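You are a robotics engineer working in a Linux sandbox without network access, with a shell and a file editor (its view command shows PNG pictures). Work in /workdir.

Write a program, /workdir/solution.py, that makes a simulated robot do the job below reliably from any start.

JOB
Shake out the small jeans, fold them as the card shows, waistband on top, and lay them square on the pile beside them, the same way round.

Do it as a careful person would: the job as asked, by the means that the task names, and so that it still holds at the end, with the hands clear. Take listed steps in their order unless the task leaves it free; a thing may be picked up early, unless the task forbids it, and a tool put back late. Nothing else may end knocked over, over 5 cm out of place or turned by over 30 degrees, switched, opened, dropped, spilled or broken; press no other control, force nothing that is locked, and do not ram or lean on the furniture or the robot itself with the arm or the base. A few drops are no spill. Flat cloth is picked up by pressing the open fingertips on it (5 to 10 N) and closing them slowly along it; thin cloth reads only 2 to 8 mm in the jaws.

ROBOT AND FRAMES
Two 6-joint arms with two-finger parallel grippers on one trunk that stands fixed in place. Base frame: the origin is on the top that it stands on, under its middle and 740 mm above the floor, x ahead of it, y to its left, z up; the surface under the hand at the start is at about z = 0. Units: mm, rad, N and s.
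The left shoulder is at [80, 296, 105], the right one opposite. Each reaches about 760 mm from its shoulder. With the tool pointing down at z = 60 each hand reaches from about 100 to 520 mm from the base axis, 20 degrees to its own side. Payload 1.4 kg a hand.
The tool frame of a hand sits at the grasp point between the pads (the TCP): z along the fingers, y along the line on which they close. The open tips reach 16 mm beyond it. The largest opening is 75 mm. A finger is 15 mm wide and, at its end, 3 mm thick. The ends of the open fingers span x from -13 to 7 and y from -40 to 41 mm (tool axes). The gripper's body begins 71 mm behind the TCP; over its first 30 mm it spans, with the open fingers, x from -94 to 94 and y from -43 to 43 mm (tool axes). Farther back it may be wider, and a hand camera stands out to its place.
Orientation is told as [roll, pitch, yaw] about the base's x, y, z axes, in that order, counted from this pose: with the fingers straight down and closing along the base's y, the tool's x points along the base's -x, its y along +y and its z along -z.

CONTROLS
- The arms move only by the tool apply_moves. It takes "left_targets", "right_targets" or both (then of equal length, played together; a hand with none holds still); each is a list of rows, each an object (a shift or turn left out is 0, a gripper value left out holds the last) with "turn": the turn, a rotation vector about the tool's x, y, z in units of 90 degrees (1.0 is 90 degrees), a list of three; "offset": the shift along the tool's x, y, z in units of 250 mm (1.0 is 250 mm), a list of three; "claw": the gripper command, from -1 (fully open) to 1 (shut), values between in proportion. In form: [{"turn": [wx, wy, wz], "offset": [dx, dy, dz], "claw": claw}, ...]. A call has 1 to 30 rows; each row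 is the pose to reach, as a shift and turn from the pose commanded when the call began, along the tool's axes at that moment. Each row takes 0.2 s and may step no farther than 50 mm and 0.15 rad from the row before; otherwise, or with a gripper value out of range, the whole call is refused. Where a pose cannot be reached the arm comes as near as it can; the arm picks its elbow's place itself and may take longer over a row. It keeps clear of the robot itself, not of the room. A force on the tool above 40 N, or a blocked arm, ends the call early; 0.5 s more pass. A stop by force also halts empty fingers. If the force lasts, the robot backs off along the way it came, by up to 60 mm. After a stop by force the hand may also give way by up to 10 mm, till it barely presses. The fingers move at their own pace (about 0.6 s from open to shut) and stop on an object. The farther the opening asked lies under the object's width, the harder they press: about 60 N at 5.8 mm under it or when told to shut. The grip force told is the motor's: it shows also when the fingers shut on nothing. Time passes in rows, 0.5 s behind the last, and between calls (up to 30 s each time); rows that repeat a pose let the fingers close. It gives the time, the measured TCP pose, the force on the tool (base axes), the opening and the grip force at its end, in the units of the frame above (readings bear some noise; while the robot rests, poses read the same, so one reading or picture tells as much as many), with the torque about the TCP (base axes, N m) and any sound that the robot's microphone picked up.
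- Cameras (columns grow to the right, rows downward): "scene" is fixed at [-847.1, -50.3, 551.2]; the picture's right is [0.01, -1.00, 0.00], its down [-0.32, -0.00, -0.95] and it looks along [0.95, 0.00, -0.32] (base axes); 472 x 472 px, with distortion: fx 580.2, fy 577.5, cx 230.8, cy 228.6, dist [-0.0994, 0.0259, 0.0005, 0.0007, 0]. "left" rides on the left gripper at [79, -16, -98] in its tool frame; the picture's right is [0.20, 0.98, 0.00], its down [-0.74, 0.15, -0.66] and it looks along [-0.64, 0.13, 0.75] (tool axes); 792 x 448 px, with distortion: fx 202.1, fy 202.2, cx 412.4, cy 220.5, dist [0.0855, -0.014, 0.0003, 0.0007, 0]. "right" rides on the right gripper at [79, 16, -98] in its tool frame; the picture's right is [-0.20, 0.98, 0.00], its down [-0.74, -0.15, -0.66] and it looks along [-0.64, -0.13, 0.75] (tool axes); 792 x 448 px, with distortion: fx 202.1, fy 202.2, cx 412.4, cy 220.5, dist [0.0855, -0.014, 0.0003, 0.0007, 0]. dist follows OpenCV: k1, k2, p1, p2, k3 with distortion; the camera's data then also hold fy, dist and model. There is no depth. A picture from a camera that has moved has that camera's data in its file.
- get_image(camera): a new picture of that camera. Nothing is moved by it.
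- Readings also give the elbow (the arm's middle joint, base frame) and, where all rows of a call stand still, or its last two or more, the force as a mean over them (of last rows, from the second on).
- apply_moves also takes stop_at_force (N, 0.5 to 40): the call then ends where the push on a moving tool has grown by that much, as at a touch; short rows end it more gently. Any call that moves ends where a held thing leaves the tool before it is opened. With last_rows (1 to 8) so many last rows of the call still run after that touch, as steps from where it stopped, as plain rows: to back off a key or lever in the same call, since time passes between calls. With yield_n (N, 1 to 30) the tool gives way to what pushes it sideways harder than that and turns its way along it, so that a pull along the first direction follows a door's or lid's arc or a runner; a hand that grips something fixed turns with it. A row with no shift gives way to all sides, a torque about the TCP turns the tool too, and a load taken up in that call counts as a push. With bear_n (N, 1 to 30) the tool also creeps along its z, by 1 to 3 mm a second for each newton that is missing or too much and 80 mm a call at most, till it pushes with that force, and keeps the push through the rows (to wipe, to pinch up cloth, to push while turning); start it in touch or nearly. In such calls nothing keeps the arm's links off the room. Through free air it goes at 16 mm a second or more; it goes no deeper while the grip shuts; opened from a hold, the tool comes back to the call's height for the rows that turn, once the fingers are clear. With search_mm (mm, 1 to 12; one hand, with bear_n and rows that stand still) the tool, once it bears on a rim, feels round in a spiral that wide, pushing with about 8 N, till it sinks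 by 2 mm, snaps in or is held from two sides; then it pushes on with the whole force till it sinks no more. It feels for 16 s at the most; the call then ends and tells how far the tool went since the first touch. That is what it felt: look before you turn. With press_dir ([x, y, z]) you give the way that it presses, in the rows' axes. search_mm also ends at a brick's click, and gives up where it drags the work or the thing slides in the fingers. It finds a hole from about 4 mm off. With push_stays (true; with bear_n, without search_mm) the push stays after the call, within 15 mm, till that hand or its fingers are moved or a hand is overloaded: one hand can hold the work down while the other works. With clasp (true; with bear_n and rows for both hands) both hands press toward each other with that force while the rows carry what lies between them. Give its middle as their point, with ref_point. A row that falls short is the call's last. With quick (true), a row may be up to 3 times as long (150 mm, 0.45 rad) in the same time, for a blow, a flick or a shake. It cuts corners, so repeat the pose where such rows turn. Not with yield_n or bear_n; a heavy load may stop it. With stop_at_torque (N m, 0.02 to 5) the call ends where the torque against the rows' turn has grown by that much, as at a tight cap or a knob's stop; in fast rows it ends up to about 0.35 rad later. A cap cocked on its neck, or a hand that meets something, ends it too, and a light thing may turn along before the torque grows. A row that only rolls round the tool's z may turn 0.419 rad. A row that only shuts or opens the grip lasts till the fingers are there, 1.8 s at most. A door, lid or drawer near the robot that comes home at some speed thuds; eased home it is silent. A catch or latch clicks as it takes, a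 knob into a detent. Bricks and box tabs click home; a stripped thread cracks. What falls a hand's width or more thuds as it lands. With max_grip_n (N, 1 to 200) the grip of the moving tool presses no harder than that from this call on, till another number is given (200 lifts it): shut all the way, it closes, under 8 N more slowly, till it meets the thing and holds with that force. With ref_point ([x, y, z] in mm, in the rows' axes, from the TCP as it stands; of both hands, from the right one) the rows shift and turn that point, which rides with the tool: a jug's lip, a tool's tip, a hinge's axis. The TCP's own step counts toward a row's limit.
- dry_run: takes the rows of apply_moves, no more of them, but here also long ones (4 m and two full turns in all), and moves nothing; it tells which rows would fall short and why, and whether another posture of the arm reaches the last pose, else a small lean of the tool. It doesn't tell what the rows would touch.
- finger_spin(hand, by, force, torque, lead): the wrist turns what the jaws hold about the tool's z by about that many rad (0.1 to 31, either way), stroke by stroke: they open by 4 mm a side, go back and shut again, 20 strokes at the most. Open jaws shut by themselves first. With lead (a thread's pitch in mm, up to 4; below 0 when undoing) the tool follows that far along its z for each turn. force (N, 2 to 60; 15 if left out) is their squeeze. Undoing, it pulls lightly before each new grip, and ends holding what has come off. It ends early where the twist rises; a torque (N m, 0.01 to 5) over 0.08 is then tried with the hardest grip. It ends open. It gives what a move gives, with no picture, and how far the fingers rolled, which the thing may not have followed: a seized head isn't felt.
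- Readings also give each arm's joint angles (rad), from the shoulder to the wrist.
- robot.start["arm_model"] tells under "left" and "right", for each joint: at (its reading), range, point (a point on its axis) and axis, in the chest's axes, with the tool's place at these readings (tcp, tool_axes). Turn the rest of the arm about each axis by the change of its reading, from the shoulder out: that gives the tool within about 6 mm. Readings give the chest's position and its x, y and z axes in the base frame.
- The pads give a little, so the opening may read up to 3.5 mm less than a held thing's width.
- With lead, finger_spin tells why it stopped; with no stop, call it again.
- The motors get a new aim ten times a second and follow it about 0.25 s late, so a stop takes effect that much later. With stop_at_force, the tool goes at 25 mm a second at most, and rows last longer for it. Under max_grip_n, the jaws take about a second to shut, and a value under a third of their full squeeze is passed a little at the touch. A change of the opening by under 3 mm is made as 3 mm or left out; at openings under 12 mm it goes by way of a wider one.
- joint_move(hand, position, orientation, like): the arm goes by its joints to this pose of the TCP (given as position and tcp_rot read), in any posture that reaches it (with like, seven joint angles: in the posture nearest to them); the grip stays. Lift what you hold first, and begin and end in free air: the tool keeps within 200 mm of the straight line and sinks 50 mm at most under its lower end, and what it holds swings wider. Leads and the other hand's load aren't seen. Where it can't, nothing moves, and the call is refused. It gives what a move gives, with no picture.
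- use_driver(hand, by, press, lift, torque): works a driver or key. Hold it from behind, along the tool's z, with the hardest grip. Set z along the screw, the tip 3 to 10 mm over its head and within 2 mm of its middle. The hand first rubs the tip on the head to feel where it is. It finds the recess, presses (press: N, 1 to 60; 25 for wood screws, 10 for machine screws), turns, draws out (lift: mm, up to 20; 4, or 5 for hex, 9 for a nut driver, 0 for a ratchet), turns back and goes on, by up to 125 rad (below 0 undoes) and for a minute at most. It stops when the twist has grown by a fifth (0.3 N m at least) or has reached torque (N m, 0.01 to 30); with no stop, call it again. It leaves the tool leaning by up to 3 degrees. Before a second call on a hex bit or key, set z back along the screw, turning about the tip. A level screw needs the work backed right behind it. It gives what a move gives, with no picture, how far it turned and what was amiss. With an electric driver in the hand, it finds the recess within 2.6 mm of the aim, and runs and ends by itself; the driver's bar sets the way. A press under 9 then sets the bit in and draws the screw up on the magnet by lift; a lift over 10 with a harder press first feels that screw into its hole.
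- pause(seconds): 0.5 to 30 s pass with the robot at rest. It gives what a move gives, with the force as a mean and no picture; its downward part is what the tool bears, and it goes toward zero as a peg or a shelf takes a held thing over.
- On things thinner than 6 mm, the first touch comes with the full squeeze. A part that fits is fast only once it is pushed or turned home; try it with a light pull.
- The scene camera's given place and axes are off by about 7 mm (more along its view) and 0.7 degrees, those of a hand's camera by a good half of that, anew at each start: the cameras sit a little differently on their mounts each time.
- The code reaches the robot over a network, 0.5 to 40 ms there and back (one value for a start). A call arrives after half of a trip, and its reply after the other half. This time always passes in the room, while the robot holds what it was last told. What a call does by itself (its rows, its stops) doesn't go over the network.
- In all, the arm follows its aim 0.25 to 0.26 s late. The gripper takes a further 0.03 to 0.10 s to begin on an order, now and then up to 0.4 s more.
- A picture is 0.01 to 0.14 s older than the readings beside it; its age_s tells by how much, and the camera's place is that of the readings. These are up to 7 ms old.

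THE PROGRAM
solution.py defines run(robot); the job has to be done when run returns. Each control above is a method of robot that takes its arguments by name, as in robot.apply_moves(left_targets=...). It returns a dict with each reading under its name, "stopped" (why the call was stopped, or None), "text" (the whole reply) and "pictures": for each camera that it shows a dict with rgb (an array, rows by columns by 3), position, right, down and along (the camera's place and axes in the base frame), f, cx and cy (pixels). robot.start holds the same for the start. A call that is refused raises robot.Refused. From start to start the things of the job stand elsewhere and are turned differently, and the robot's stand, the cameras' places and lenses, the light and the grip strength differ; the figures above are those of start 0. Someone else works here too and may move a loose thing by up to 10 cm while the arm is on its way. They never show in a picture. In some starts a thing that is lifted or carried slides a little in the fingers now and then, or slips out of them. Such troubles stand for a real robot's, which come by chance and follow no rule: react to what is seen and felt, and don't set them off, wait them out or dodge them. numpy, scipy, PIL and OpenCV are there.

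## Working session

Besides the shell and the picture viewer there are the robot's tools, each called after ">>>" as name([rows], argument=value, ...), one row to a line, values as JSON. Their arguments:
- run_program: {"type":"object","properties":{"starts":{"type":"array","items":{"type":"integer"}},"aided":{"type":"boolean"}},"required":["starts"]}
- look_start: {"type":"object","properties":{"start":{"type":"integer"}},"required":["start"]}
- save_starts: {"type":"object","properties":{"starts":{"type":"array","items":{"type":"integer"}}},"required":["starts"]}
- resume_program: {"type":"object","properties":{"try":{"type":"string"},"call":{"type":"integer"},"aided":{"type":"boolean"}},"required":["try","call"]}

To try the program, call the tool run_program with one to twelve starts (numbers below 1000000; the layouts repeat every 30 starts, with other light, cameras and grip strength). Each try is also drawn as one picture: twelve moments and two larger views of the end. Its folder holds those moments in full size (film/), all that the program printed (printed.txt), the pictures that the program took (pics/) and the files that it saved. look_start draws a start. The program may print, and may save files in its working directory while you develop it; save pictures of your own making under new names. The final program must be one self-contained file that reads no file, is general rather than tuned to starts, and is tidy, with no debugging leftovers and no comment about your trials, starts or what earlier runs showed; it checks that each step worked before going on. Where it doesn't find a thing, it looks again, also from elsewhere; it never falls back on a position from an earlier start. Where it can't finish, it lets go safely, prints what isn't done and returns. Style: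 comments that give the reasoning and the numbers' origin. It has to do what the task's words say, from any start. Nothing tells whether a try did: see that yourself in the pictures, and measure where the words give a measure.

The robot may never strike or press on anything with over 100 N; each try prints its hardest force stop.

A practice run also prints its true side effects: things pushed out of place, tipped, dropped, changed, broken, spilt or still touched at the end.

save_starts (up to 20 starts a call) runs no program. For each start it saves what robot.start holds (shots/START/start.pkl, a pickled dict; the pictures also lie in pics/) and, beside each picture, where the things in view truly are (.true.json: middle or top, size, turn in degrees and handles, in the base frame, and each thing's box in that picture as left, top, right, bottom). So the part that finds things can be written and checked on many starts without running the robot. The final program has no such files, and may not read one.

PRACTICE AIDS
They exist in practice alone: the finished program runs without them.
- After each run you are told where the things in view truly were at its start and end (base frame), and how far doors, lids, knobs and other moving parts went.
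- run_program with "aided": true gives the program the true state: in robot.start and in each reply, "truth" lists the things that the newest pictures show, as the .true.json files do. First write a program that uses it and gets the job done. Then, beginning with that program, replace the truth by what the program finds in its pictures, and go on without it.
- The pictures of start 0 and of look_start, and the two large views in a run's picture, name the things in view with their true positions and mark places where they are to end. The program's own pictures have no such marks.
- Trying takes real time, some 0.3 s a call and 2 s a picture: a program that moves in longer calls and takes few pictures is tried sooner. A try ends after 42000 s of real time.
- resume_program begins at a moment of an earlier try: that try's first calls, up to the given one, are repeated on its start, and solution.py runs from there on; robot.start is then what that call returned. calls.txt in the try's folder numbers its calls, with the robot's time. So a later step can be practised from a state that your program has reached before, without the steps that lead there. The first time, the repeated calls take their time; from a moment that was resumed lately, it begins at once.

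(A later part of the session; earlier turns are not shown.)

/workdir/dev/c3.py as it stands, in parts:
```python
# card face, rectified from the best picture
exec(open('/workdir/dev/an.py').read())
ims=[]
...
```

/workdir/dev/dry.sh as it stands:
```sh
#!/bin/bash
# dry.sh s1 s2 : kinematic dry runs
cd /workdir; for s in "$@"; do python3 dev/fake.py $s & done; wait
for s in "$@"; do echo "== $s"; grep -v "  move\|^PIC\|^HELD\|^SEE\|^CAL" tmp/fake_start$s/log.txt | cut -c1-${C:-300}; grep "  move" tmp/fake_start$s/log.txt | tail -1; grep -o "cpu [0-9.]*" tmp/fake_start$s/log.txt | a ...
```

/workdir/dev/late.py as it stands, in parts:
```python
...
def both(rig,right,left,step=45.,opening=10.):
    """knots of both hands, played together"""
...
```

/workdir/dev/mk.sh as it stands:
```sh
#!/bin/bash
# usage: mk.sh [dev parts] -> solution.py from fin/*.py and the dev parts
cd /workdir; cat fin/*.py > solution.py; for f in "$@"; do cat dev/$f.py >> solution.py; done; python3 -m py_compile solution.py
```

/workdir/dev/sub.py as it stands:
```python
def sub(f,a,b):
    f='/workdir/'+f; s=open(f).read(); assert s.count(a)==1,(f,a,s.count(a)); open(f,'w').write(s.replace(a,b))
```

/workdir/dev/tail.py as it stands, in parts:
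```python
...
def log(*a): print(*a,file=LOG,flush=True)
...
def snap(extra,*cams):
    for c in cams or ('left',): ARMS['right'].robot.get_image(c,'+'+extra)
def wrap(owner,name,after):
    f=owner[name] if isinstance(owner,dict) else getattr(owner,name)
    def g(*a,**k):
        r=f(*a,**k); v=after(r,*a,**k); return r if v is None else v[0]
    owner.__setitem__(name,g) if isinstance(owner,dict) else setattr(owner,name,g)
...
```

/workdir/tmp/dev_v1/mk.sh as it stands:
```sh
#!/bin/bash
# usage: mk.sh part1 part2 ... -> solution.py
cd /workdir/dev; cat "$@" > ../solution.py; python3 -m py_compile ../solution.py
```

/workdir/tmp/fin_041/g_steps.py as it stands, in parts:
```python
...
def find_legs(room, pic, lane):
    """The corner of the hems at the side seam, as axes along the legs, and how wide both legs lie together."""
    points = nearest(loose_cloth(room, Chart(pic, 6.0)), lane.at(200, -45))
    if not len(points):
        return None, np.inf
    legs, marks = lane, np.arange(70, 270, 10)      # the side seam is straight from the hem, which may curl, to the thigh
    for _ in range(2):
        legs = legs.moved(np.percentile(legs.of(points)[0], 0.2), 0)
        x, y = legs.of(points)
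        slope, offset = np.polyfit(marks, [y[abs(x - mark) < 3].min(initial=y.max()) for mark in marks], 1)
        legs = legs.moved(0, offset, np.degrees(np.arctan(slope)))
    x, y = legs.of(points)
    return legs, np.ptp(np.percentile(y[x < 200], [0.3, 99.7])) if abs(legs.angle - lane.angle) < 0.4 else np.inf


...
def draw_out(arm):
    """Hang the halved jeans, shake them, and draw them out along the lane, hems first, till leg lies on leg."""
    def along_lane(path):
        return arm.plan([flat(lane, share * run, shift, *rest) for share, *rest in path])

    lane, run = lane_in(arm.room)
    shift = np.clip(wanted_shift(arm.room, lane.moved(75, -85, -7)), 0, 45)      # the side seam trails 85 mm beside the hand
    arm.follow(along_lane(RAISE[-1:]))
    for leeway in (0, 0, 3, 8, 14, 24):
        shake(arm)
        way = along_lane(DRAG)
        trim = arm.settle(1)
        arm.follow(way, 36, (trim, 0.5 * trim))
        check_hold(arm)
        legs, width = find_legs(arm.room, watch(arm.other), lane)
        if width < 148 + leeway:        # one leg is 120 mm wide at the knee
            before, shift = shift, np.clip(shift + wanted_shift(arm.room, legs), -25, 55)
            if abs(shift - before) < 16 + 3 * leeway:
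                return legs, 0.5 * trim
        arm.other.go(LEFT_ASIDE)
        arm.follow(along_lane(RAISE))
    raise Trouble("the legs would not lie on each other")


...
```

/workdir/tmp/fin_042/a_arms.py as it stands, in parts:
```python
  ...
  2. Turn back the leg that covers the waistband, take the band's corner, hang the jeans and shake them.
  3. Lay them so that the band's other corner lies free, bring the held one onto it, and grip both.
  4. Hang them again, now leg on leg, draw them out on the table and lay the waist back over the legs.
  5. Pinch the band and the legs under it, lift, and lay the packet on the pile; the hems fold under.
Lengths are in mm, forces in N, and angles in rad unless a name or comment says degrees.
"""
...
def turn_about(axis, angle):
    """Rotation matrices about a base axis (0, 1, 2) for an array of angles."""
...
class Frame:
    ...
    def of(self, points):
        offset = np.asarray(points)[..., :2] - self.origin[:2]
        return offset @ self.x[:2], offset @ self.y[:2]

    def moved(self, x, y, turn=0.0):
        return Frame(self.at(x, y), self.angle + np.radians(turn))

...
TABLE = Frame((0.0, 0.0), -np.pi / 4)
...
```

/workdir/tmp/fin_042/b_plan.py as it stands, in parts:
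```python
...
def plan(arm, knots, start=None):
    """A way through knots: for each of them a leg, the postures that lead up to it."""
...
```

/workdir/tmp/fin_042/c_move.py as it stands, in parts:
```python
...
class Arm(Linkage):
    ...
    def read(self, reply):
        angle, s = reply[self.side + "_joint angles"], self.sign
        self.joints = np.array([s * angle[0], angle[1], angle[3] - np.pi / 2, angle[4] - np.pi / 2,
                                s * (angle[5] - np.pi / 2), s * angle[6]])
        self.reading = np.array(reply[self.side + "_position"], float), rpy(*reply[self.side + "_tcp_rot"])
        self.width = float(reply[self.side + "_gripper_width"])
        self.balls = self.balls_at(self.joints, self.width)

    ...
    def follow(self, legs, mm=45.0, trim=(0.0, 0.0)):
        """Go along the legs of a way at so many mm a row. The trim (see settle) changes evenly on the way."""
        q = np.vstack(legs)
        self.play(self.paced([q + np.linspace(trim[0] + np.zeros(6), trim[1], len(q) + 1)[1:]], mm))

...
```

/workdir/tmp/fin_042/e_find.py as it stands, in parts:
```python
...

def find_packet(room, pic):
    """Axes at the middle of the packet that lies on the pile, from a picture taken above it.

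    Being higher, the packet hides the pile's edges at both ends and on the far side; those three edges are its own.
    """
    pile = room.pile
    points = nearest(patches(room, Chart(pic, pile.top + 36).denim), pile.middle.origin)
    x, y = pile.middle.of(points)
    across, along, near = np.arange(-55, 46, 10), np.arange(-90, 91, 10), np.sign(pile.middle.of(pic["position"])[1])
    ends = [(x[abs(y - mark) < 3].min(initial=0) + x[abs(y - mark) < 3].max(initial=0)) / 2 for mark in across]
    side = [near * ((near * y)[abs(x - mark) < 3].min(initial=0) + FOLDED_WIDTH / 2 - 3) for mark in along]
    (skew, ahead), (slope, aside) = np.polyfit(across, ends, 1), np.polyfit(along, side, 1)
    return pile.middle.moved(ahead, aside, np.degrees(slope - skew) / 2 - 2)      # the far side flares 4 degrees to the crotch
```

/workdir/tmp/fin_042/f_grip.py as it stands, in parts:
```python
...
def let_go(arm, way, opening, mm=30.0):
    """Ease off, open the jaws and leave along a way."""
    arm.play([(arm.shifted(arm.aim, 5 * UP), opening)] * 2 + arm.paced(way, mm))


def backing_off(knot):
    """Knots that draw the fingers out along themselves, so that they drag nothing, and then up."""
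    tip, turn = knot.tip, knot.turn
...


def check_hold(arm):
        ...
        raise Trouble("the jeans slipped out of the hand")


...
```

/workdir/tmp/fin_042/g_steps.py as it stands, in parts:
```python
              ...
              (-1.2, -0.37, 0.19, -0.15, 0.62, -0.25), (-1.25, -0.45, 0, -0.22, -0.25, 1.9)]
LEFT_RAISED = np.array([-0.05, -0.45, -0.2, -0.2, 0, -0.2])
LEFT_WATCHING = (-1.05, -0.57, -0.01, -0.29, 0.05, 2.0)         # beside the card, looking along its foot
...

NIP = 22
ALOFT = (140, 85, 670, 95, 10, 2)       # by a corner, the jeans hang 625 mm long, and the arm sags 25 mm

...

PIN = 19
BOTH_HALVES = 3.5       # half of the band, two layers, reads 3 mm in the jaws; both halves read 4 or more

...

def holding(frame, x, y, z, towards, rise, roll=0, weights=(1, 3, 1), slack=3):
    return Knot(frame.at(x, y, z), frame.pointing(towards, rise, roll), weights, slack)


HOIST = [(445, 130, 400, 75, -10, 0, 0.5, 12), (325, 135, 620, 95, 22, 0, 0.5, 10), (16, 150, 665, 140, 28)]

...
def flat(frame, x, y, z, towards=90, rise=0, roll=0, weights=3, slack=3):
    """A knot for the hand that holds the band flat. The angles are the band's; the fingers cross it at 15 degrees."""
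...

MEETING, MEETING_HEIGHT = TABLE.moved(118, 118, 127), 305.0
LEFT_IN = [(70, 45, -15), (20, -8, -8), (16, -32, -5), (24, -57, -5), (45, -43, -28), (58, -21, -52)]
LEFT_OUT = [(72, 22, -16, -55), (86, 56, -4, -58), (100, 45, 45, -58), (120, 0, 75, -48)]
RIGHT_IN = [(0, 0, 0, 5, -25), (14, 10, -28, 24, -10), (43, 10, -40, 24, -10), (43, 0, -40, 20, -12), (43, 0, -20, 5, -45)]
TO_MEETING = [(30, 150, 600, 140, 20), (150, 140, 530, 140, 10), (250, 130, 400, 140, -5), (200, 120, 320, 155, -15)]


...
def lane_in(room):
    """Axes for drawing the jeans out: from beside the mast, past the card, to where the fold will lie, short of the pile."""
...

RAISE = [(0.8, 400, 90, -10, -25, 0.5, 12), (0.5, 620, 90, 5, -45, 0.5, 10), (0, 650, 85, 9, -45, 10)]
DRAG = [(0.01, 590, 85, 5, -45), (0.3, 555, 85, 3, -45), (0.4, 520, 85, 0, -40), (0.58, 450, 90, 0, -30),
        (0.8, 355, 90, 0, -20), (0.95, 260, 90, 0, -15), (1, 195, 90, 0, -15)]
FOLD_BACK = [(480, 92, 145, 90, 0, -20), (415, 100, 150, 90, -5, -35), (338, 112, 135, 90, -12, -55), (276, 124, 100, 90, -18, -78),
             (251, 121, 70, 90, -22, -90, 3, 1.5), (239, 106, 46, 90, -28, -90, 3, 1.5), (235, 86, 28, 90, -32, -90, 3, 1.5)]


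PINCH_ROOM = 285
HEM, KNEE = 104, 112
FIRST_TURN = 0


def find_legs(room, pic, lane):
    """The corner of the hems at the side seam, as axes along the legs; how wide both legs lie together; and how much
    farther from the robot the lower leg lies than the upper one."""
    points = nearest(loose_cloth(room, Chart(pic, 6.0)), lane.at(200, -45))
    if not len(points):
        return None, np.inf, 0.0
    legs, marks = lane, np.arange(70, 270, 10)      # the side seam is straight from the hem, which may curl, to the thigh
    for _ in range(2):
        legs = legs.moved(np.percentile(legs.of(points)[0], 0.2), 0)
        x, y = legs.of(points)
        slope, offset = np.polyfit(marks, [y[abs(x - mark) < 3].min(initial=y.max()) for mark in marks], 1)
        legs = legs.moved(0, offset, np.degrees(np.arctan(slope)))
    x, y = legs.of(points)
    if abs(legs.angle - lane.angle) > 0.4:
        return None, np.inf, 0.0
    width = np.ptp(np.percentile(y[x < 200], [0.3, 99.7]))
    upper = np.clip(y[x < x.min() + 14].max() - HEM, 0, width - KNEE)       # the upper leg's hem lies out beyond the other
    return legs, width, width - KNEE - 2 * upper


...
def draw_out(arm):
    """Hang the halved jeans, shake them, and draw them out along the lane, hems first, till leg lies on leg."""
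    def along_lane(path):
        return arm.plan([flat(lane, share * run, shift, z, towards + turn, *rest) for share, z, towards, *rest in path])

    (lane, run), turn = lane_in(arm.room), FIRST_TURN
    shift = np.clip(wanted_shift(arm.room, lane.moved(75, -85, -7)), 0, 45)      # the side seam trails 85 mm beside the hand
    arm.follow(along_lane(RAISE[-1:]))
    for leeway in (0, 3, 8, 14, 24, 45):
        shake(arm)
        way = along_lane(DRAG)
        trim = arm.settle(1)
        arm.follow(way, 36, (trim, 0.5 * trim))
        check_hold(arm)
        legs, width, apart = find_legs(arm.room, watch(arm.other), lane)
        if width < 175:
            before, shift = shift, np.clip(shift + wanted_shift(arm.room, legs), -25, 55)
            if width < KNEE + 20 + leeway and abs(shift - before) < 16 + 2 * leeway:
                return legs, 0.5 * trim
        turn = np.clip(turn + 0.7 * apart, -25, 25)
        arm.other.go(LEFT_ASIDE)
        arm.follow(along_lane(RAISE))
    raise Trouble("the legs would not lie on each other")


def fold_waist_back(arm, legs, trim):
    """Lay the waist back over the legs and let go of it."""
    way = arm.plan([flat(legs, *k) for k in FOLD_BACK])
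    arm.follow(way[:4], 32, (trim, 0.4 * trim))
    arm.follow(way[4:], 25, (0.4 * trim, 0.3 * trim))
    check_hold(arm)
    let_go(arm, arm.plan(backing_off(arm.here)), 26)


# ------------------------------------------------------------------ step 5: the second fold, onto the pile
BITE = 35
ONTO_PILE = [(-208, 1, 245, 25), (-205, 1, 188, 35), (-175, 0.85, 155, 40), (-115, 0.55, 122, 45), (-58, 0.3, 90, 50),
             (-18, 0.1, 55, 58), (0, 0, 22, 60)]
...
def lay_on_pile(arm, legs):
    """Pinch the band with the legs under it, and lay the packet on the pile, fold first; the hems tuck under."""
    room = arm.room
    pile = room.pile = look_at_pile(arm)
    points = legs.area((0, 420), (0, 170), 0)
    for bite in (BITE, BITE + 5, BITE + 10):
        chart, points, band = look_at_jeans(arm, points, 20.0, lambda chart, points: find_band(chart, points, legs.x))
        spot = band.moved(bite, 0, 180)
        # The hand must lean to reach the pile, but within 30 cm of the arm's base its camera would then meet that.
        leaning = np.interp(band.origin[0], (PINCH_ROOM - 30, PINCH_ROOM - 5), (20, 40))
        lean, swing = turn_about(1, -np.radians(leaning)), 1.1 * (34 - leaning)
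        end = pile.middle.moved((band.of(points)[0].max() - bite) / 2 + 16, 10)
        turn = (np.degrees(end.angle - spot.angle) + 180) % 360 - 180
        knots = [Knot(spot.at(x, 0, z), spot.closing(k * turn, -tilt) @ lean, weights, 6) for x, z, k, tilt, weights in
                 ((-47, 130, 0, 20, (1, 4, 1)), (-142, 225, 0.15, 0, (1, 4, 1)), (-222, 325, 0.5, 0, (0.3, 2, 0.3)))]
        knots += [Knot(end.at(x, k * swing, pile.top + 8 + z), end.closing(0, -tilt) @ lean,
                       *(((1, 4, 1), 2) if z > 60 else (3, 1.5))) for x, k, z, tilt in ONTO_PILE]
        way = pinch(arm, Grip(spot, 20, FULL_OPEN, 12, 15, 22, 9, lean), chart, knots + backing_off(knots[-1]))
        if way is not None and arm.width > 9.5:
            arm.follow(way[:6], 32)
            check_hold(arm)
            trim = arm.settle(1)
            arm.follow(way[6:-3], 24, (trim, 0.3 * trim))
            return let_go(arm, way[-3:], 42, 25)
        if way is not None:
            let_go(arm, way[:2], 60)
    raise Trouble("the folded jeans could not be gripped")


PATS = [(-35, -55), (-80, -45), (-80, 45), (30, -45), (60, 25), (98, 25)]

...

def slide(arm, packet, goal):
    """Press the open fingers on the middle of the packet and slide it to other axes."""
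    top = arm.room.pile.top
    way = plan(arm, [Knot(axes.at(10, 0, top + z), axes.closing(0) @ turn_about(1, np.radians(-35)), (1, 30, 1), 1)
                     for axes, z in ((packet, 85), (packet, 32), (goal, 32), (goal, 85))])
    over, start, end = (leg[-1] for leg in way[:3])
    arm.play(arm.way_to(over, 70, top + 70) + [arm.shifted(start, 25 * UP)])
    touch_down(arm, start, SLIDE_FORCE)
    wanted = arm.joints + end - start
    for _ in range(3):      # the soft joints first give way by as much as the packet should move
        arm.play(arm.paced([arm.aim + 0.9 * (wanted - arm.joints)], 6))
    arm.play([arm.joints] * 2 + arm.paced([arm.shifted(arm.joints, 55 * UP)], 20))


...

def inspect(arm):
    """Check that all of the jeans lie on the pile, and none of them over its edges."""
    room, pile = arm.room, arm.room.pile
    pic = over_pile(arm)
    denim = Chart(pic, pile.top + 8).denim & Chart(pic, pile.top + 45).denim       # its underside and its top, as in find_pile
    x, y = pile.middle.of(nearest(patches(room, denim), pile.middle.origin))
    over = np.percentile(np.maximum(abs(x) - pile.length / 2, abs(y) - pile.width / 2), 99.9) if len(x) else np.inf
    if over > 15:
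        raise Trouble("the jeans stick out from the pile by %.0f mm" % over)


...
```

```bash
cd /workdir; cat > /tmp/ed.py <<'E'
exec(open('/workdir/dev/sub.py').read())
import re
s=open('/workdir/fin/e_find.py').read(); i=s.index('def find_packet'); open('/workdir/fin/e_find.py','w').write(s[:i]); open('/workdir/dev/an.py','a').write('\n'+s[i:])
g='fin/g_steps.py'
s=open('/workdir/'+g).read(); i,j=s.index('def slide('),s.index('def inspect('); open('/workdir/'+g,'w').write(s[:i]+s[j:])
sub(g,'LEFT_RAISED = np.array([-0.05, -0.45, -0.2, -0.2, 0, -0.2])','LEFT_RAISED = np.array([-0.05, -0.45, -0.2, -0.2, 0, -0.2])     # drawn in above its own base')
sub(g,'NIP = 22\nALOFT = (140, 85, 670, 95, 10, 2)       # by','NIP = 22                                # along the band from its corner: enough for a 15 mm finger, too little to pucker\nALOFT = (140, 85, 670, 95, 10, 2)       # by')
sub(g,'PIN = 19\n','PIN = 19                # the held corner goes this far inside the lower one: NIP, less what its curl takes up\n')
sub(g,'''weights=(1, 3, 1), slack=3):
    return''','''weights=(1, 3, 1), slack=3):
    """A knot for a hand that holds the halved band upright, with the jaws side by side."""
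    return''')
sub(g,'HOIST = [','''# Up between the pile and the card, then over to the mast, where the arm reaches highest (see holding). The fingers rise
# and turn as the band does when the weight comes to hang under its corner, so that the grip doesn't kink it.
HOIST = [''')
sub(g,'''MEETING, MEETING_HEIGHT = TABLE.moved(118, 118, 127), 305.0
LEFT_IN = [(70, 45, -15), (20, -8, -8), (16, -32, -5), (24, -57, -5), (45, -43, -28), (58, -21, -52)]
LEFT_OUT = [(72, 22, -16, -55), (86, 56, -4, -58), (100, 45, 45, -58), (120, 0, 75, -48)]
RIGHT_IN = [(0, 0, 0, 5, -25), (14, 10, -28, 24, -10), (43, 10, -40, 24, -10), (43, 0, -40, 20, -12), (43, 0, -20, 5, -45)]
TO_MEETING = [(30, 150, 600, 140, 20), (150, 140, 530, 140, 10), (250, 130, 400, 140, -5), (200, 120, 320, 155, -15)]
''','''# Where the hands can face each other, before the mast: the origin is under the held corners, and x runs along the band.
MEETING, MEETING_HEIGHT = TABLE.moved(118, 118, 127), 305.0
# The way there bends to the right, so that the legs come to lie on the table instead of piling up under the hands.
TO_MEETING = [(30, 150, 600, 140, 20), (150, 140, 530, 140, 10), (250, 130, 400, 140, -5), (200, 120, 320, 155, -15)]
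# (x, up, rise): the band slopes down at 45 degrees. The left fingers drop over it, shut, and swing it up till it is level.
LEFT_IN = [(70, 45, -15), (20, -8, -8), (16, -32, -5), (24, -57, -5), (45, -43, -28), (58, -21, -52)]
# (x, y, up, towards, roll): the open right fingers slide in under the left ones, off centre so as not to pleat the outer half.
RIGHT_IN = [(0, 0, 0, 5, -25), (14, 10, -28, 24, -10), (43, 10, -40, 24, -10), (43, 0, -40, 20, -12), (43, 0, -20, 5, -45)]
# (x, y, up, rise): let go, the band's free end curls to one side. The left fingers start it off towards the mast.
LEFT_OUT = [(72, 14, -16, -55), (88, 32, -4, -58), (100, 30, 45, -58), (120, 0, 75, -48)]
''')
sub(g,'RAISE = [','''# Knots over the lane: (share of its length, height, towards, rise, roll), see flat. The halved jeans hang 585 mm long.
RAISE = [''')
sub(g,'DRAG = [','''# The hand first glides almost level, so that the hems trail instead of flipping over, and sinks as the legs lie down.
DRAG = [''')
sub(g,'''FOLD_BACK = [(480, 92, 145, 90, 0, -20), (415, 100, 150, 90, -5, -35), (338, 112, 135, 90, -12, -55), (276, 124, 100, 90, -18, -78),
             (251, 121, 70, 90, -22, -90, 3, 1.5), (239, 106, 46, 90, -28, -90, 3, 1.5), (235, 86, 28, 90, -32, -90, 3, 1.5)]


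PINCH_ROOM = 285
HEM, KNEE = 104, 112
FIRST_TURN = 0
''','''# In the legs' axes: an arc that leaves the band 180 mm and the fold 410 mm from the hems, 230 mm apart as on the card.
FOLD_BACK = [(480, 92, 145, 90, 0, -20), (415, 102, 150, 90, -5, -35), (335, 118, 135, 90, -10, -57), (262, 130, 105, 90, -10, -82)]
# The band's free end hangs 70 mm under the fingers. Once it touches, they draw away sideways, or it would roll under.
LAY_BAND = [(238, 130, 77, 90, -12, -92), (236, 108, 54, 90, -16, -92), (237, 80, 41, 90, -22, -90), (237, 86, 28, 90, -32, -90)]
PINCH_ROOM = 285        # a hand that leans 40 degrees clears its own base from this far ahead (the base frame's x)
KNEE = 112              # a leg's width there
''')
sub(g,'''as axes along the legs; how wide both legs lie together; and how much
    farther from the robot the lower leg lies than the upper one."""''','''as axes along the legs, and how wide both legs lie together."""''')
s=open('/workdir/'+g).read().replace('np.inf, 0.0','np.inf'); open('/workdir/'+g,'w').write(s)
sub(g,'''    width = np.ptp(np.percentile(y[x < 200], [0.3, 99.7]))
    upper = np.clip(y[x < x.min() + 14].max() - HEM, 0, width - KNEE)       # the upper leg's hem lies out beyond the other
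    return legs, width, width - KNEE - 2 * upper
''','''    return legs, np.ptp(np.percentile(y[x < 200], [0.3, 99.7]))
''')
sub(g,'lane_in(arm.room), FIRST_TURN','lane_in(arm.room), 7')
sub(g,'legs, width, apart =','legs, width =')
sub(g,'''        if width < 175:
''','''        together = width < KNEE + 20 + leeway
        if width < 175:         # wider than that, a leg has strayed and the side seam tells nothing
''')
sub(g,'if width < KNEE + 20 + leeway and abs','if together and abs')
sub(g,'''        turn = np.clip(turn + 0.7 * apart, -25, 25)
''','''        if not together:        # a twisted leg falls the same way again unless the band is turned
            turn = 22 if turn < 22 else -8
''')
sub(g,'''    way = arm.plan([flat(legs, *k) for k in FOLD_BACK])
    arm.follow(way[:4], 32, (trim, 0.4 * trim))
    arm.follow(way[4:], 25,''','''    way = arm.plan([flat(legs, *k) for k in FOLD_BACK] + [flat(legs, *k, 3, 1.5) for k in LAY_BAND])
    arm.follow(way[:4], 32, (trim, 0.4 * trim))
    arm.follow(way[4:], 16,''')
sub(g,'BITE = 35\n','''BITE = 35       # one finger presses this far inside the band's edge, the other on the legs before it
# (x, share of the swing, height, tilt) from where the pinch is to end: the packet, 200 mm long under the fingers, sets
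# its fold down at the pile's far end and is laid over in a quarter circle.
''')
sub(g,'''        lean, swing = turn_about(1, -np.radians(leaning)), 1.1 * (34 - leaning)
        end = pile''','''        # The wrist gives 34 degrees over the pile; any other lean at the pinch swings the hanging fold sideways.
        lean, swing = turn_about(1, -np.radians(leaning)), 1.1 * (34 - leaning)
        # Let go, the pinched ridge slips back 16 mm and the leaning fingers leave it 10 mm aside.
        end = pile''')
sub(g,'PATS = [(-35, -55), (-80, -45), (-80, 45), (30, -45), (60, 25), (98, 25)]','PATS = [(-35, -55), (-80, -45), (-80, 45), (30, -45), (60, 25), (98, 25)]       # in the pile\'s axes')
sub('fin/a_arms.py','''  3. Lay them so that the band's other corner lies free, bring the held one onto it, and grip both.
  4. Hang them again, now leg on leg, draw them out on the table and lay the waist back over the legs.
  5. Pinch the band and the legs under it, lift, and lay the packet on the pile; the hems fold under.
''','''  3. Lay them so that the band's other corner lies free, bring the held one onto it, grip both and hang them
     leg on leg. The left hand holds the band for a moment, so that the right one can take it flat.
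  4. Draw the jeans out on the table and lay the waist back over the legs.
  5. Pinch the band and the legs under it, lift, and lay the packet on the pile; the hems fold under. Pat it flat.
''')
E
python /tmp/ed.py; cat > dev/x16.py <<'E'


wrap(Arm,'squeeze',lambda r,a,w:(log('SQ',a.side,w,a.width),snap('sq','left','right') if a.side=='right' else None)[3:] or None)
LEFT_OUT = [(70, 24, -18, -55), (74, 58, -12, -58), (78, 72, 30, -58), (120, 0, 75, -48)]
if N%2: LAY_BAND = [(238, 124, 77, 90, -12, -92), (236, 98, 55, 90, -16, -92), (237, 64, 43, 90, -22, -90), (237, 86, 28, 90, -32, -90)]
def after_run(): log('END',REC[-1]['truth'])
_inspect=inspect
def inspect(a):
    try: _inspect(a)
    except Trouble as t: print(t)
E
dev/mk.sh tail x16; C=170 dev/dry.sh 86 48 | grep -v "take_corner\|peel\|spread\|join"
```

```text
crash ValueError: too many values to unpack (expected 2)
crash ValueError: too many values to unpack (expected 2)
== 86
  plan hoist gap [56] tip [0, 0, 0, 0, 0] turn ['3/2/3', '10/10/13', '9/14/14', '3/7/7', '2/1/2']
  plan grip_flat gap [107] tip [0, 0, 1, 0, 0, 0] turn ['1/2/2', '2/4/4', '6/5/5', '3/7/7', '3/7/7', '1/8/8']
  plan grip_flat gap [59] tip [0, 0, 0, 0, 0, 0] turn ['1/1/2', '1/0/1', '1/0/1', '3/1/3', '0/1/1', '2/1/2']
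SQ left 0 7.0
  plan grip_flat gap [60] tip [0, 0, 0, 0, 0, 0] turn ['5/9/9', '2/4/5', '6/4/6', '4/2/4', '3/2/3', '3/1/3']
SQ right 75.0 75.0
SQ right 0 7.0
SQ left 20 20.0
  plan grip_flat gap [22] tip [0, 0, 0, 0, 0] turn ['1/1/2', '3/2/3', '8/0/8', '16/3/16', '8/22/24']
  plan draw_out gap [111] tip [0, 0] turn ['4/1/4', '5/3/6']
  plan draw_out gap [24] tip [0, 0, 0, 0, 0, 0, 0, 0] turn ['3/2/2', '4/2/5', '3/1/3', '1/1/2', '0/2/2', '3/1/3', '5/2/5', '8/2/8']
Traceback (most recent call last):
  File "/workdir/solution.py", line 1476, in run
    _run(Spy(robot))
    ~~~~^^^^^^^^^^^^
  File "/workdir/solution.py", line 1405, in run
    legs, trim = draw_out(right)
                 ~~~~~~~~^^^^^^^
  File "/workdir/solution.py", line 1281, in draw_out
    legs, width = find_legs(arm.room, watch(arm.other), lane)
    ^^^^^^^^^^^
ValueError: too many values to unpack (expected 2)

  move draw_out l 7 t 115.9 cpu 0.0 wall 12 tip [88, 217, 359] err [0, 0, 0] F [0, 0, 0] w 14.0 
cpu 11.3
== 48
  plan hoist gap [56] tip [0, 0, 0, 0, 0] turn ['3/2/3', '10/10/13', '9/14/14', '3/7/7', '2/1/2']
  plan grip_flat gap [107] tip [0, 0, 1, 0, 0, 0] turn ['1/2/2', '2/4/4', '6/5/5', '3/7/7', '3/7/7', '1/8/8']
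  plan grip_flat gap [59] tip [0, 0, 0, 0, 0, 0] turn ['1/1/2', '1/0/1', '1/0/1', '3/1/3', '0/1/1', '2/1/2']
SQ left 0 7.0
  plan grip_flat gap [60] tip [0, 0, 0, 0, 0, 0] turn ['5/9/9', '2/4/5', '6/4/6', '4/2/4', '3/2/3', '3/1/3']
SQ right 75.0 75.0
SQ right 0 7.0
SQ left 20 20.0
  plan grip_flat gap [22] tip [0, 0, 0, 0, 0] turn ['1/1/2', '3/2/3', '8/0/8', '16/3/16', '8/22/24']
  plan draw_out gap [111] tip [0, 0] turn ['4/1/4', '5/3/6']
  plan draw_out gap [24] tip [0, 0, 0, 0, 0, 0, 0, 0] turn ['3/2/2', '4/2/5', '3/1/3', '1/1/2', '0/2/2', '3/1/3', '5/2/5', '8/2/8']
Traceback (most recent call last):
  File "/workdir/solution.py", line 1476, in run
    _run(Spy(robot))
    ~~~~^^^^^^^^^^^^
  File "/workdir/solution.py", line 1405, in run
    legs, trim = draw_out(right)
                 ~~~~~~~~^^^^^^^
  File "/workdir/solution.py", line 1281, in draw_out
    legs, width = find_legs(arm.room, watch(arm.other), lane)
    ^^^^^^^^^^^
ValueError: too many values to unpack (expected 2)

  move draw_out l 7 t 117.9 cpu 0.0 wall 12 tip [88, 217, 359] err [0, 0, 0] F [0, 0, 1] w 14.0 
cpu 11.6
```

```bash
cd /workdir; grep -n "find_legs" dev/fake*.py; sed -i '/find_legs/s/,[ ]*0\.\?0\?)[ ]*$/)/' dev/fakesee.py; grep -n "find_legs" dev/fake*.py; cat >> dev/x16.py <<'E'
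def fold_waist_back(arm, legs, trim):
    way = arm.plan([flat(legs, *k) for k in FOLD_BACK] + [flat(legs, *k, 3, 1.5) for k in LAY_BAND])
    arm.follow(way[:4], 32, (trim, 0.4 * trim))
    arm.follow(way[4:], 16, (0.4 * trim, 0.3 * trim))
    t=REC[-1]['truth']
    if t and legs.of(np.array(t['neck']))[1]-legs.of(np.mean(t['own_corners'][2:],0))[1]<84:
        log('RETRY')
        arm.follow(arm.plan([flat(legs,*k,3,1.5) for k in ((237,86,55,90,-22,-90),(240,40,55,90,-24,-90),(237,60,38,90,-26,-90),(237,86,28,90,-32,-90))]),16,(.3*trim,.3*trim))
    check_hold(arm)
    let_go(arm, arm.plan(backing_off(arm.here)), 26)
E
dev/mk.sh tail x16; C=170 dev/dry.sh 86 48 | grep -v "take_corner\|peel\|spread\|join\|grip_flat\|SQ"
```

```text
dev/fakesee.py:16:def find_legs(room,pic,lane): STATE['legs']=lane.moved(95,lane.of(ARMS['right'].tip)[1]-105,-5); return STATE['legs'],140.,0
dev/fakesee.py:16:def find_legs(room,pic,lane): STATE['legs']=lane.moved(95,lane.of(ARMS['right'].tip)[1]-105,-5); return STATE['legs'],140.,0
crash ValueError: too many values to unpack (expected 2)
crash ValueError: too many values to unpack (expected 2)
== 86
  plan hoist gap [56] tip [0, 0, 0, 0, 0] turn ['3/2/3', '10/10/13', '9/14/14', '3/7/7', '2/1/2']
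  plan draw_out gap [111] tip [0, 0] turn ['4/1/4', '5/3/6']
  plan draw_out gap [24] tip [0, 0, 0, 0, 0, 0, 0, 0] turn ['3/2/2', '4/2/5', '3/1/3', '1/1/2', '0/2/2', '3/1/3', '5/2/5', '8/2/8']
Traceback (most recent call last):
  File "/workdir/solution.py", line 1476, in run
    _run(Spy(robot))
    ~~~~^^^^^^^^^^^^
  File "/workdir/solution.py", line 1405, in run
    legs, trim = draw_out(right)
                 ~~~~~~~~^^^^^^^
  File "/workdir/solution.py", line 1281, in draw_out
    legs, width = find_legs(arm.room, watch(arm.other), lane)
    ^^^^^^^^^^^
ValueError: too many values to unpack (expected 2)

  move draw_out l 7 t 115.9 cpu 0.0 wall 12 tip [88, 217, 359] err [0, 0, 0] F [0, 0, 0] w 14.0 
cpu 11.4
== 48
  plan hoist gap [56] tip [0, 0, 0, 0, 0] turn ['3/2/3', '10/10/13', '9/14/14', '3/7/7', '2/1/2']
  plan draw_out gap [111] tip [0, 0] turn ['4/1/4', '5/3/6']
  plan draw_out gap [24] tip [0, 0, 0, 0, 0, 0, 0, 0] turn ['3/2/2', '4/2/5', '3/1/3', '1/1/2', '0/2/2', '3/1/3', '5/2/5', '8/2/8']
Traceback (most recent call last):
  File "/workdir/solution.py", line 1476, in run
    _run(Spy(robot))
    ~~~~^^^^^^^^^^^^
  File "/workdir/solution.py", line 1405, in run
    legs, trim = draw_out(right)
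                 ~~~~~~~~^^^^^^^
  File "/workdir/solution.py", line 1281, in draw_out
    legs, width = find_legs(arm.room, watch(arm.other), lane)
    ^^^^^^^^^^^
ValueError: too many values to unpack (expected 2)

  move draw_out l 7 t 117.9 cpu 0.0 wall 12 tip [88, 217, 359] err [0, 0, 0] F [0, 0, 1] w 14.0 
cpu 11.8
```

```bash
cd /workdir; sed -i "s/STATE\['legs'\],140.,0/STATE['legs'],134./" dev/fakesee.py; C=170 dev/dry.sh 86 48 | grep -v "take_corner\|peel\|spread\|join\|grip_flat\|SQ\|draw_out"
```

```text
the jeans stick out from the pile by 475 mm
the jeans stick out from the pile by 475 mm
== 86
  plan hoist gap [56] tip [0, 0, 0, 0, 0] turn ['3/2/3', '10/10/13', '9/14/14', '3/7/7', '2/1/2']
  plan fold_waist_back gap [7] tip [0, 0, 0, 0, 0, 0, 0, 0, 0] turn ['0/4/4', '18/24/25', '13/14/14', '2/3/3', '2/2/3', '5/3/4', '4/3/4', '3/5/4', '1/2/2']
RETRY
  plan fold_waist_back gap [27] tip [0, 0, 0, 0, 0] turn ['1/1/1', '2/7/7', '6/6/4', '2/4/4', '1/1/1']
  plan fold_waist_back gap [30] tip [0, 0, 0, 0] turn ['1/3/3', '3/4/3', '11/7/9', '11/8/13']
  plan lay_on_pile.pinch gap [22] tip [0, 0, 0, 0, 0, 0, 0, 0, 0, 0, 0, 0, 0, 0, 0, 0, 0, 0] turn ['4/1/4', '0/0/0', '0/0/0', '1/0/1', '0/1/1', '3/3/3', '2/6/6', '12/3/12
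  plan smooth_down gap [37] tip [0, 0, 0, 0, 0, 0, 0, 0, 0, 0, 0, 0, 0, 0, 0, 0, 0, 0] turn ['5/2/5', '1/1/1', '5/3/6', '3/2/3', '3/2/3', '4/2/4', '5/2/5', '12/4/12', '5/
END {'name': 'small jeans', 'centre': [200.0, -177.0, 19.0], 'corners': [[73.0, -46.0, 20.0], [151.0, -464.0, 10.0], [255.0, -449.0, 9.0], [278.0, -76.0, 30.0]], 'top_z':
  move inspect r 11 t 188.6 cpu 0.0 wall 42 tip [732, 29, 346] err [0, 0, 0] F [0, 0, 1] w 14.0 
cpu 41.8
== 48
  plan hoist gap [56] tip [0, 0, 0, 0, 0] turn ['3/2/3', '10/10/13', '9/14/14', '3/7/7', '2/1/2']
  plan fold_waist_back gap [7] tip [0, 0, 0, 0, 0, 0, 0, 0, 0] turn ['0/4/4', '18/24/25', '13/14/14', '2/3/3', '2/3/4', '6/4/4', '6/6/5', '5/6/4', '2/1/2']
RETRY
  plan fold_waist_back gap [29] tip [0, 0, 0, 0, 0] turn ['0/0/0', '2/7/7', '5/6/5', '3/4/4', '1/1/1']
  plan fold_waist_back gap [29] tip [0, 0, 0, 0] turn ['1/3/3', '3/4/3', '11/7/9', '11/8/13']
  plan lay_on_pile.pinch gap [25] tip [0, 0, 0, 0, 0, 0, 0, 0, 0, 0, 0, 0, 0, 0, 0, 0, 0, 0] turn ['4/1/4', '0/0/0', '0/0/0', '1/0/1', '0/1/1', '3/3/3', '2/6/6', '12/3/12
  plan smooth_down gap [37] tip [0, 0, 0, 0, 0, 0, 0, 0, 0, 0, 0, 0, 0, 0, 0, 0, 0, 0] turn ['5/2/5', '1/1/1', '5/3/6', '3/2/3', '3/2/3', '4/2/4', '5/2/5', '12/4/12', '5/
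END {'name': 'small jeans', 'centre': [207.0, -163.0, 19.0], 'corners': [[50.0, -70.0, 20.0], [234.0, -453.0, 10.0], [330.0, -412.0, 9.0], [256.0, -45.0, 30.0]], 'top_z':
  move inspect r 11 t 190.8 cpu 0.0 wall 42 tip [732, 29, 346] err [0, 0, 0] F [0, 0, 1] w 14.0 
cpu 41.3
```

>>> run_program(starts=[86,294,48,560,621,589,534,718,479,445,619,548], aided=true)

```text
start 86: the program ran to its end; ended at 231 s after 153 calls; force stops 0; side effects: none; picture: runs/043_start86/film.png
truly, at the start (base frame, mm): small jeans middle [200.0, -177.0, 19.0], its own corners (two of the hem, then the upper outer ends) [[151.0, -464.0, 10.0], [288.0, -220.0, 5.0], [276.0, -223.0, 8.0], [198.0, -134.0, 2.0]], the middle of its top edge [283.0, -127.0, 3.0], 39% lying open; folded small jeans middle [494.0, -481.0, 64.0], turned -45.0 degrees; folded small jeans middle [484.0, -484.0, 39.0], turned -44.0 degrees; folded small jeans middle [495.0, -481.0, 13.0], turned -46.0 degrees; jeans folding card middle [545.0, -67.0, 133.0], turned -41.0 degrees
truly, at the end (base frame, mm): small jeans middle [482.0, -484.0, 93.0], its own corners (two of the hem, then the upper outer ends) [[401.0, -504.0, 81.0], [410.0, -527.0, 79.0], [539.0, -391.0, 109.0], [536.0, -401.0, 99.0]], the middle of its top edge [608.0, -470.0, 94.0], 21% lying open; folded small jeans middle [494.0, -481.0, 64.0], turned -45.0 degrees; folded small jeans middle [484.0, -484.0, 39.0], turned -44.0 degrees; folded small jeans middle [495.0, -481.0, 13.0], turned -46.0 degrees

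start 294: the program ran to its end; ended at 218 s after 141 calls; force stops 0; side effects: none; picture: runs/043_start294/film.png
truly, at the start (base frame, mm): small jeans middle [217.0, -162.0, 19.0], its own corners (two of the hem, then the upper outer ends) [[269.0, -448.0, 10.0], [316.0, -172.0, 5.0], [305.0, -179.0, 8.0], [201.0, -122.0, 2.0]], the middle of its top edge [279.0, -87.0, 3.0], 39% lying open; folded small jeans middle [494.0, -481.0, 64.0], turned -45.0 degrees; jeans folding card middle [530.0, -110.0, 133.0], turned -50.0 degrees; folded small jeans middle [484.0, -484.0, 39.0], turned -44.0 degrees; folded small jeans middle [495.0, -481.0, 13.0], turned -46.0 degrees
truly, at the end (base frame, mm): small jeans middle [500.0, -478.0, 93.0], its own corners (two of the hem, then the upper outer ends) [[446.0, -481.0, 79.0], [444.0, -475.0, 83.0], [545.0, -373.0, 108.0], [540.0, -375.0, 98.0]], the middle of its top edge [626.0, -445.0, 112.0], 22% lying open; folded small jeans middle [494.0, -481.0, 64.0], turned -45.0 degrees; folded small jeans middle [484.0, -484.0, 39.0], turned -44.0 degrees; folded small jeans middle [495.0, -481.0, 13.0], turned -46.0 degrees

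start 48: the program ran to its end; ended at 216 s after 141 calls; force stops 0; side effects: none; picture: runs/043_start48/film.png
truly, at the start (base frame, mm): small jeans middle [207.0, -163.0, 19.0], its own corners (two of the hem, then the upper outer ends) [[234.0, -453.0, 10.0], [304.0, -182.0, 5.0], [293.0, -188.0, 8.0], [194.0, -122.0, 2.0]], the middle of its top edge [275.0, -94.0, 3.0], 39% lying open; folded small jeans middle [494.0, -481.0, 64.0], turned -45.0 degrees; folded small jeans middle [484.0, -484.0, 39.0], turned -44.0 degrees; folded small jeans middle [495.0, -481.0, 13.0], turned -46.0 degrees; jeans folding card middle [532.0, -3.0, 133.0], turned -45.0 degrees
truly, at the end (base frame, mm): small jeans middle [492.0, -463.0, 91.0], its own corners (two of the hem, then the upper outer ends) [[453.0, -476.0, 79.0], [463.0, -477.0, 84.0], [554.0, -381.0, 107.0], [527.0, -367.0, 106.0]], the middle of its top edge [611.0, -444.0, 98.0], 24% lying open; folded small jeans middle [494.0, -481.0, 64.0], turned -45.0 degrees; folded small jeans middle [484.0, -484.0, 39.0], turned -44.0 degrees; folded small jeans middle [495.0, -481.0, 13.0], turned -46.0 degrees; jeans folding card middle [532.0, -3.0, 133.0], turned -45.0 degrees
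the jeans stick out from the pile by 24 mm

start 560: the program ran to its end; ended at 218 s after 144 calls; force stops 0; side effects: none; picture: runs/043_start560/film.png
truly, at the start (base frame, mm): small jeans middle [297.0, -219.0, 19.0], its own corners (two of the hem, then the upper outer ends) [[271.0, -509.0, 10.0], [389.0, -256.0, 5.0], [377.0, -259.0, 8.0], [292.0, -177.0, 2.0]], the middle of its top edge [377.0, -164.0, 3.0], 39% lying open; jeans folding card middle [536.0, -94.0, 133.0], turned -43.0 degrees; folded small jeans middle [529.0, -516.0, 64.0], turned -45.0 degrees; folded small jeans middle [520.0, -519.0, 39.0], turned -44.0 degrees; folded small jeans middle [531.0, -516.0, 13.0], turned -46.0 degrees
truly, at the end (base frame, mm): small jeans middle [534.0, -518.0, 92.0], its own corners (two of the hem, then the upper outer ends) [[495.0, -520.0, 84.0], [479.0, -494.0, 79.0], [583.0, -414.0, 110.0], [575.0, -434.0, 98.0]], the middle of its top edge [661.0, -488.0, 91.0], 24% lying open; folded small jeans middle [529.0, -516.0, 64.0], turned -45.0 degrees; folded small jeans middle [520.0, -519.0, 39.0], turned -44.0 degrees; folded small jeans middle [531.0, -516.0, 13.0], turned -46.0 degrees

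start 621: the program ran to its end; ended at 263 s after 181 calls; force stops 0; side effects: none; picture: runs/043_start621/film.png
truly, at the start (base frame, mm): small jeans middle [201.0, -65.0, 19.0], its own corners (two of the hem, then the upper outer ends) [[181.0, -355.0, 9.0], [293.0, -100.0, 5.0], [282.0, -103.0, 8.0], [196.0, -22.0, 2.0]], the middle of its top edge [280.0, -8.0, 4.0], 39% lying open; folded small jeans middle [494.0, -481.0, 64.0], turned -45.0 degrees; jeans folding card middle [505.0, -97.0, 133.0], turned -45.0 degrees; folded small jeans middle [484.0, -484.0, 39.0], turned -44.0 degrees; folded small jeans middle [495.0, -481.0, 13.0], turned -46.0 degrees
truly, at the end (base frame, mm): small jeans middle [325.0, -234.0, 15.0], its own corners (two of the hem, then the upper outer ends) [[298.0, -61.0, 29.0], [288.0, -130.0, 2.0], [258.0, -184.0, 41.0], [263.0, -196.0, 23.0]], the middle of its top edge [344.0, -126.0, 17.0], 31% lying open; folded small jeans middle [494.0, -481.0, 64.0], turned -45.0 degrees; folded small jeans middle [484.0, -484.0, 39.0], turned -44.0 degrees; jeans folding card middle [515.0, -90.0, 133.0], turned -47.0 degrees; folded small jeans middle [495.0, -481.0, 13.0], turned -46.0 degrees
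Not done: the jeans are not folded, nor laid square on the pile; the folded jeans could not be gripped.

start 589: the program ran to its end; ended at 217 s after 142 calls; force stops 0; side effects: none; picture: runs/043_start589/film.png
truly, at the start (base frame, mm): small jeans middle [221.0, -106.0, 19.0], its own corners (two of the hem, then the upper outer ends) [[202.0, -396.0, 10.0], [314.0, -140.0, 5.0], [302.0, -144.0, 8.0], [215.0, -63.0, 2.0]], the middle of its top edge [299.0, -48.0, 3.0], 39% lying open; folded small jeans middle [494.0, -481.0, 64.0], turned -45.0 degrees; folded small jeans middle [484.0, -484.0, 39.0], turned -44.0 degrees; jeans folding card middle [399.0, 42.0, 133.0], turned -39.0 degrees; folded small jeans middle [495.0, -481.0, 13.0], turned -46.0 degrees
truly, at the end (base frame, mm): small jeans middle [505.0, -477.0, 91.0], its own corners (two of the hem, then the upper outer ends) [[445.0, -466.0, 78.0], [446.0, -473.0, 81.0], [551.0, -376.0, 106.0], [519.0, -374.0, 102.0]], the middle of its top edge [621.0, -426.0, 91.0], 24% lying open; folded small jeans middle [494.0, -481.0, 64.0], turned -45.0 degrees; folded small jeans middle [484.0, -484.0, 39.0], turned -44.0 degrees; folded small jeans middle [495.0, -481.0, 13.0], turned -46.0 degrees; jeans folding card middle [399.0, 42.0, 133.0], turned -39.0 degrees

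start 534: the program ran to its end; ended at 272 s after 175 calls; force stops 0; side effects: none; picture: runs/043_start534/film.png
truly, at the start (base frame, mm): small jeans middle [217.0, -162.0, 19.0], its own corners (two of the hem, then the upper outer ends) [[269.0, -448.0, 10.0], [316.0, -172.0, 5.0], [305.0, -179.0, 8.0], [201.0, -122.0, 2.0]], the middle of its top edge [279.0, -87.0, 3.0], 39% lying open; folded small jeans middle [494.0, -481.0, 64.0], turned -45.0 degrees; jeans folding card middle [530.0, -110.0, 133.0], turned -50.0 degrees; folded small jeans middle [484.0, -484.0, 39.0], turned -44.0 degrees; folded small jeans middle [495.0, -481.0, 13.0], turned -46.0 degrees
truly, at the end (base frame, mm): small jeans middle [497.0, -478.0, 94.0], its own corners (two of the hem, then the upper outer ends) [[437.0, -466.0, 79.0], [446.0, -481.0, 82.0], [535.0, -368.0, 106.0], [539.0, -384.0, 96.0]], the middle of its top edge [614.0, -439.0, 111.0], 21% lying open; folded small jeans middle [494.0, -481.0, 64.0], turned -45.0 degrees; folded small jeans middle [484.0, -484.0, 39.0], turned -44.0 degrees; folded small jeans middle [495.0, -481.0, 13.0], turned -46.0 degrees

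start 718: the program ran to its end; ended at 234 s after 153 calls; force stops 0; side effects: none; picture: runs/043_start718/film.png
truly, at the start (base frame, mm): small jeans middle [241.0, -109.0, 19.0], its own corners (two of the hem, then the upper outer ends) [[214.0, -399.0, 10.0], [333.0, -146.0, 5.0], [321.0, -149.0, 8.0], [236.0, -67.0, 2.0]], the middle of its top edge [321.0, -54.0, 3.0], 39% lying open; folded small jeans middle [494.0, -481.0, 64.0], turned -45.0 degrees; folded small jeans middle [484.0, -484.0, 39.0], turned -44.0 degrees; jeans folding card middle [411.0, 51.0, 133.0], turned -36.0 degrees; folded small jeans middle [495.0, -481.0, 13.0], turned -46.0 degrees
truly, at the end (base frame, mm): small jeans middle [507.0, -469.0, 91.0], its own corners (two of the hem, then the upper outer ends) [[479.0, -485.0, 79.0], [485.0, -487.0, 84.0], [553.0, -367.0, 110.0], [538.0, -377.0, 99.0]], the middle of its top edge [633.0, -437.0, 95.0], 23% lying open; folded small jeans middle [494.0, -481.0, 64.0], turned -45.0 degrees; folded small jeans middle [484.0, -484.0, 39.0], turned -44.0 degrees; folded small jeans middle [495.0, -481.0, 13.0], turned -46.0 degrees; jeans folding card middle [411.0, 51.0, 133.0], turned -36.0 degrees

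start 479: the program ran to its end; ended at 211 s after 139 calls; force stops 0; side effects: none; picture: runs/043_start479/film.png
truly, at the start (base frame, mm): small jeans middle [236.0, -154.0, 19.0], its own corners (two of the hem, then the upper outer ends) [[158.0, -435.0, 10.0], [319.0, -207.0, 5.0], [307.0, -208.0, 8.0], [239.0, -111.0, 2.0]], the middle of its top edge [324.0, -114.0, 3.0], 39% lying open; folded small jeans middle [494.0, -481.0, 64.0], turned -45.0 degrees; folded small jeans middle [484.0, -484.0, 39.0], turned -44.0 degrees; jeans folding card middle [394.0, 41.0, 133.0], turned -39.0 degrees; folded small jeans middle [495.0, -481.0, 13.0], turned -46.0 degrees
truly, at the end (base frame, mm): small jeans middle [505.0, -480.0, 93.0], its own corners (two of the hem, then the upper outer ends) [[436.0, -480.0, 82.0], [456.0, -501.0, 83.0], [550.0, -372.0, 111.0], [543.0, -382.0, 100.0]], the middle of its top edge [633.0, -443.0, 94.0], 22% lying open; folded small jeans middle [494.0, -481.0, 64.0], turned -45.0 degrees; folded small jeans middle [484.0, -484.0, 39.0], turned -44.0 degrees; folded small jeans middle [495.0, -481.0, 13.0], turned -46.0 degrees; jeans folding card middle [394.0, 41.0, 133.0], turned -39.0 degrees

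start 445: the program ran to its end; ended at 216 s after 141 calls; force stops 0; side effects: none; picture: runs/043_start445/film.png
truly, at the start (base frame, mm): small jeans middle [253.0, -143.0, 19.0], its own corners (two of the hem, then the upper outer ends) [[298.0, -430.0, 10.0], [351.0, -156.0, 5.0], [341.0, -162.0, 8.0], [239.0, -102.0, 2.0]], the middle of its top edge [317.0, -69.0, 3.0], 39% lying open; folded small jeans middle [494.0, -481.0, 64.0], turned -45.0 degrees; folded small jeans middle [484.0, -484.0, 39.0], turned -44.0 degrees; folded small jeans middle [495.0, -481.0, 13.0], turned -46.0 degrees; jeans folding card middle [540.0, -47.0, 133.0], turned -50.0 degrees
truly, at the end (base frame, mm): small jeans middle [499.0, -479.0, 92.0], its own corners (two of the hem, then the upper outer ends) [[437.0, -485.0, 79.0], [437.0, -475.0, 84.0], [557.0, -376.0, 108.0], [542.0, -387.0, 99.0]], the middle of its top edge [632.0, -442.0, 91.0], 24% lying open; folded small jeans middle [494.0, -481.0, 64.0], turned -45.0 degrees; folded small jeans middle [484.0, -484.0, 39.0], turned -44.0 degrees; folded small jeans middle [495.0, -481.0, 13.0], turned -46.0 degrees

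start 619: the program ran to its end; ended at 236 s after 151 calls; force stops 0; side effects: none; picture: runs/043_start619/film.png
truly, at the start (base frame, mm): small jeans middle [221.0, -106.0, 19.0], its own corners (two of the hem, then the upper outer ends) [[202.0, -396.0, 10.0], [314.0, -140.0, 5.0], [302.0, -144.0, 8.0], [215.0, -63.0, 2.0]], the middle of its top edge [299.0, -48.0, 3.0], 39% lying open; folded small jeans middle [494.0, -481.0, 64.0], turned -45.0 degrees; folded small jeans middle [484.0, -484.0, 39.0], turned -44.0 degrees; jeans folding card middle [399.0, 42.0, 133.0], turned -39.0 degrees; folded small jeans middle [495.0, -481.0, 13.0], turned -46.0 degrees
truly, at the end (base frame, mm): small jeans middle [502.0, -475.0, 93.0], its own corners (two of the hem, then the upper outer ends) [[454.0, -485.0, 78.0], [451.0, -489.0, 81.0], [552.0, -369.0, 110.0], [541.0, -385.0, 100.0]], the middle of its top edge [630.0, -444.0, 91.0], 22% lying open; folded small jeans middle [494.0, -481.0, 64.0], turned -45.0 degrees; folded small jeans middle [484.0, -484.0, 39.0], turned -44.0 degrees; folded small jeans middle [495.0, -481.0, 13.0], turned -46.0 degrees; jeans folding card middle [399.0, 42.0, 133.0], turned -39.0 degrees

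start 548: the program ran to its end; ended at 210 s after 141 calls; force stops 0; side effects: none; picture: runs/043_start548/film.png
truly, at the start (base frame, mm): small jeans middle [217.0, -124.0, 19.0], its own corners (two of the hem, then the upper outer ends) [[230.0, -415.0, 10.0], [313.0, -148.0, 5.0], [301.0, -153.0, 8.0], [206.0, -82.0, 2.0]], the middle of its top edge [288.0, -58.0, 3.0], 39% lying open; folded small jeans middle [529.0, -516.0, 64.0], turned -45.0 degrees; folded small jeans middle [520.0, -519.0, 39.0], turned -44.0 degrees; jeans folding card middle [588.0, -82.0, 133.0], turned -44.0 degrees; folded small jeans middle [531.0, -516.0, 13.0], turned -46.0 degrees
truly, at the end (base frame, mm): small jeans middle [530.0, -523.0, 92.0], its own corners (two of the hem, then the upper outer ends) [[464.0, -516.0, 79.0], [467.0, -521.0, 83.0], [578.0, -423.0, 111.0], [559.0, -425.0, 104.0]], the middle of its top edge [659.0, -481.0, 87.0], 23% lying open; folded small jeans middle [529.0, -516.0, 64.0], turned -45.0 degrees; folded small jeans middle [520.0, -519.0, 39.0], turned -44.0 degrees; folded small jeans middle [531.0, -516.0, 13.0], turned -46.0 degrees
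```

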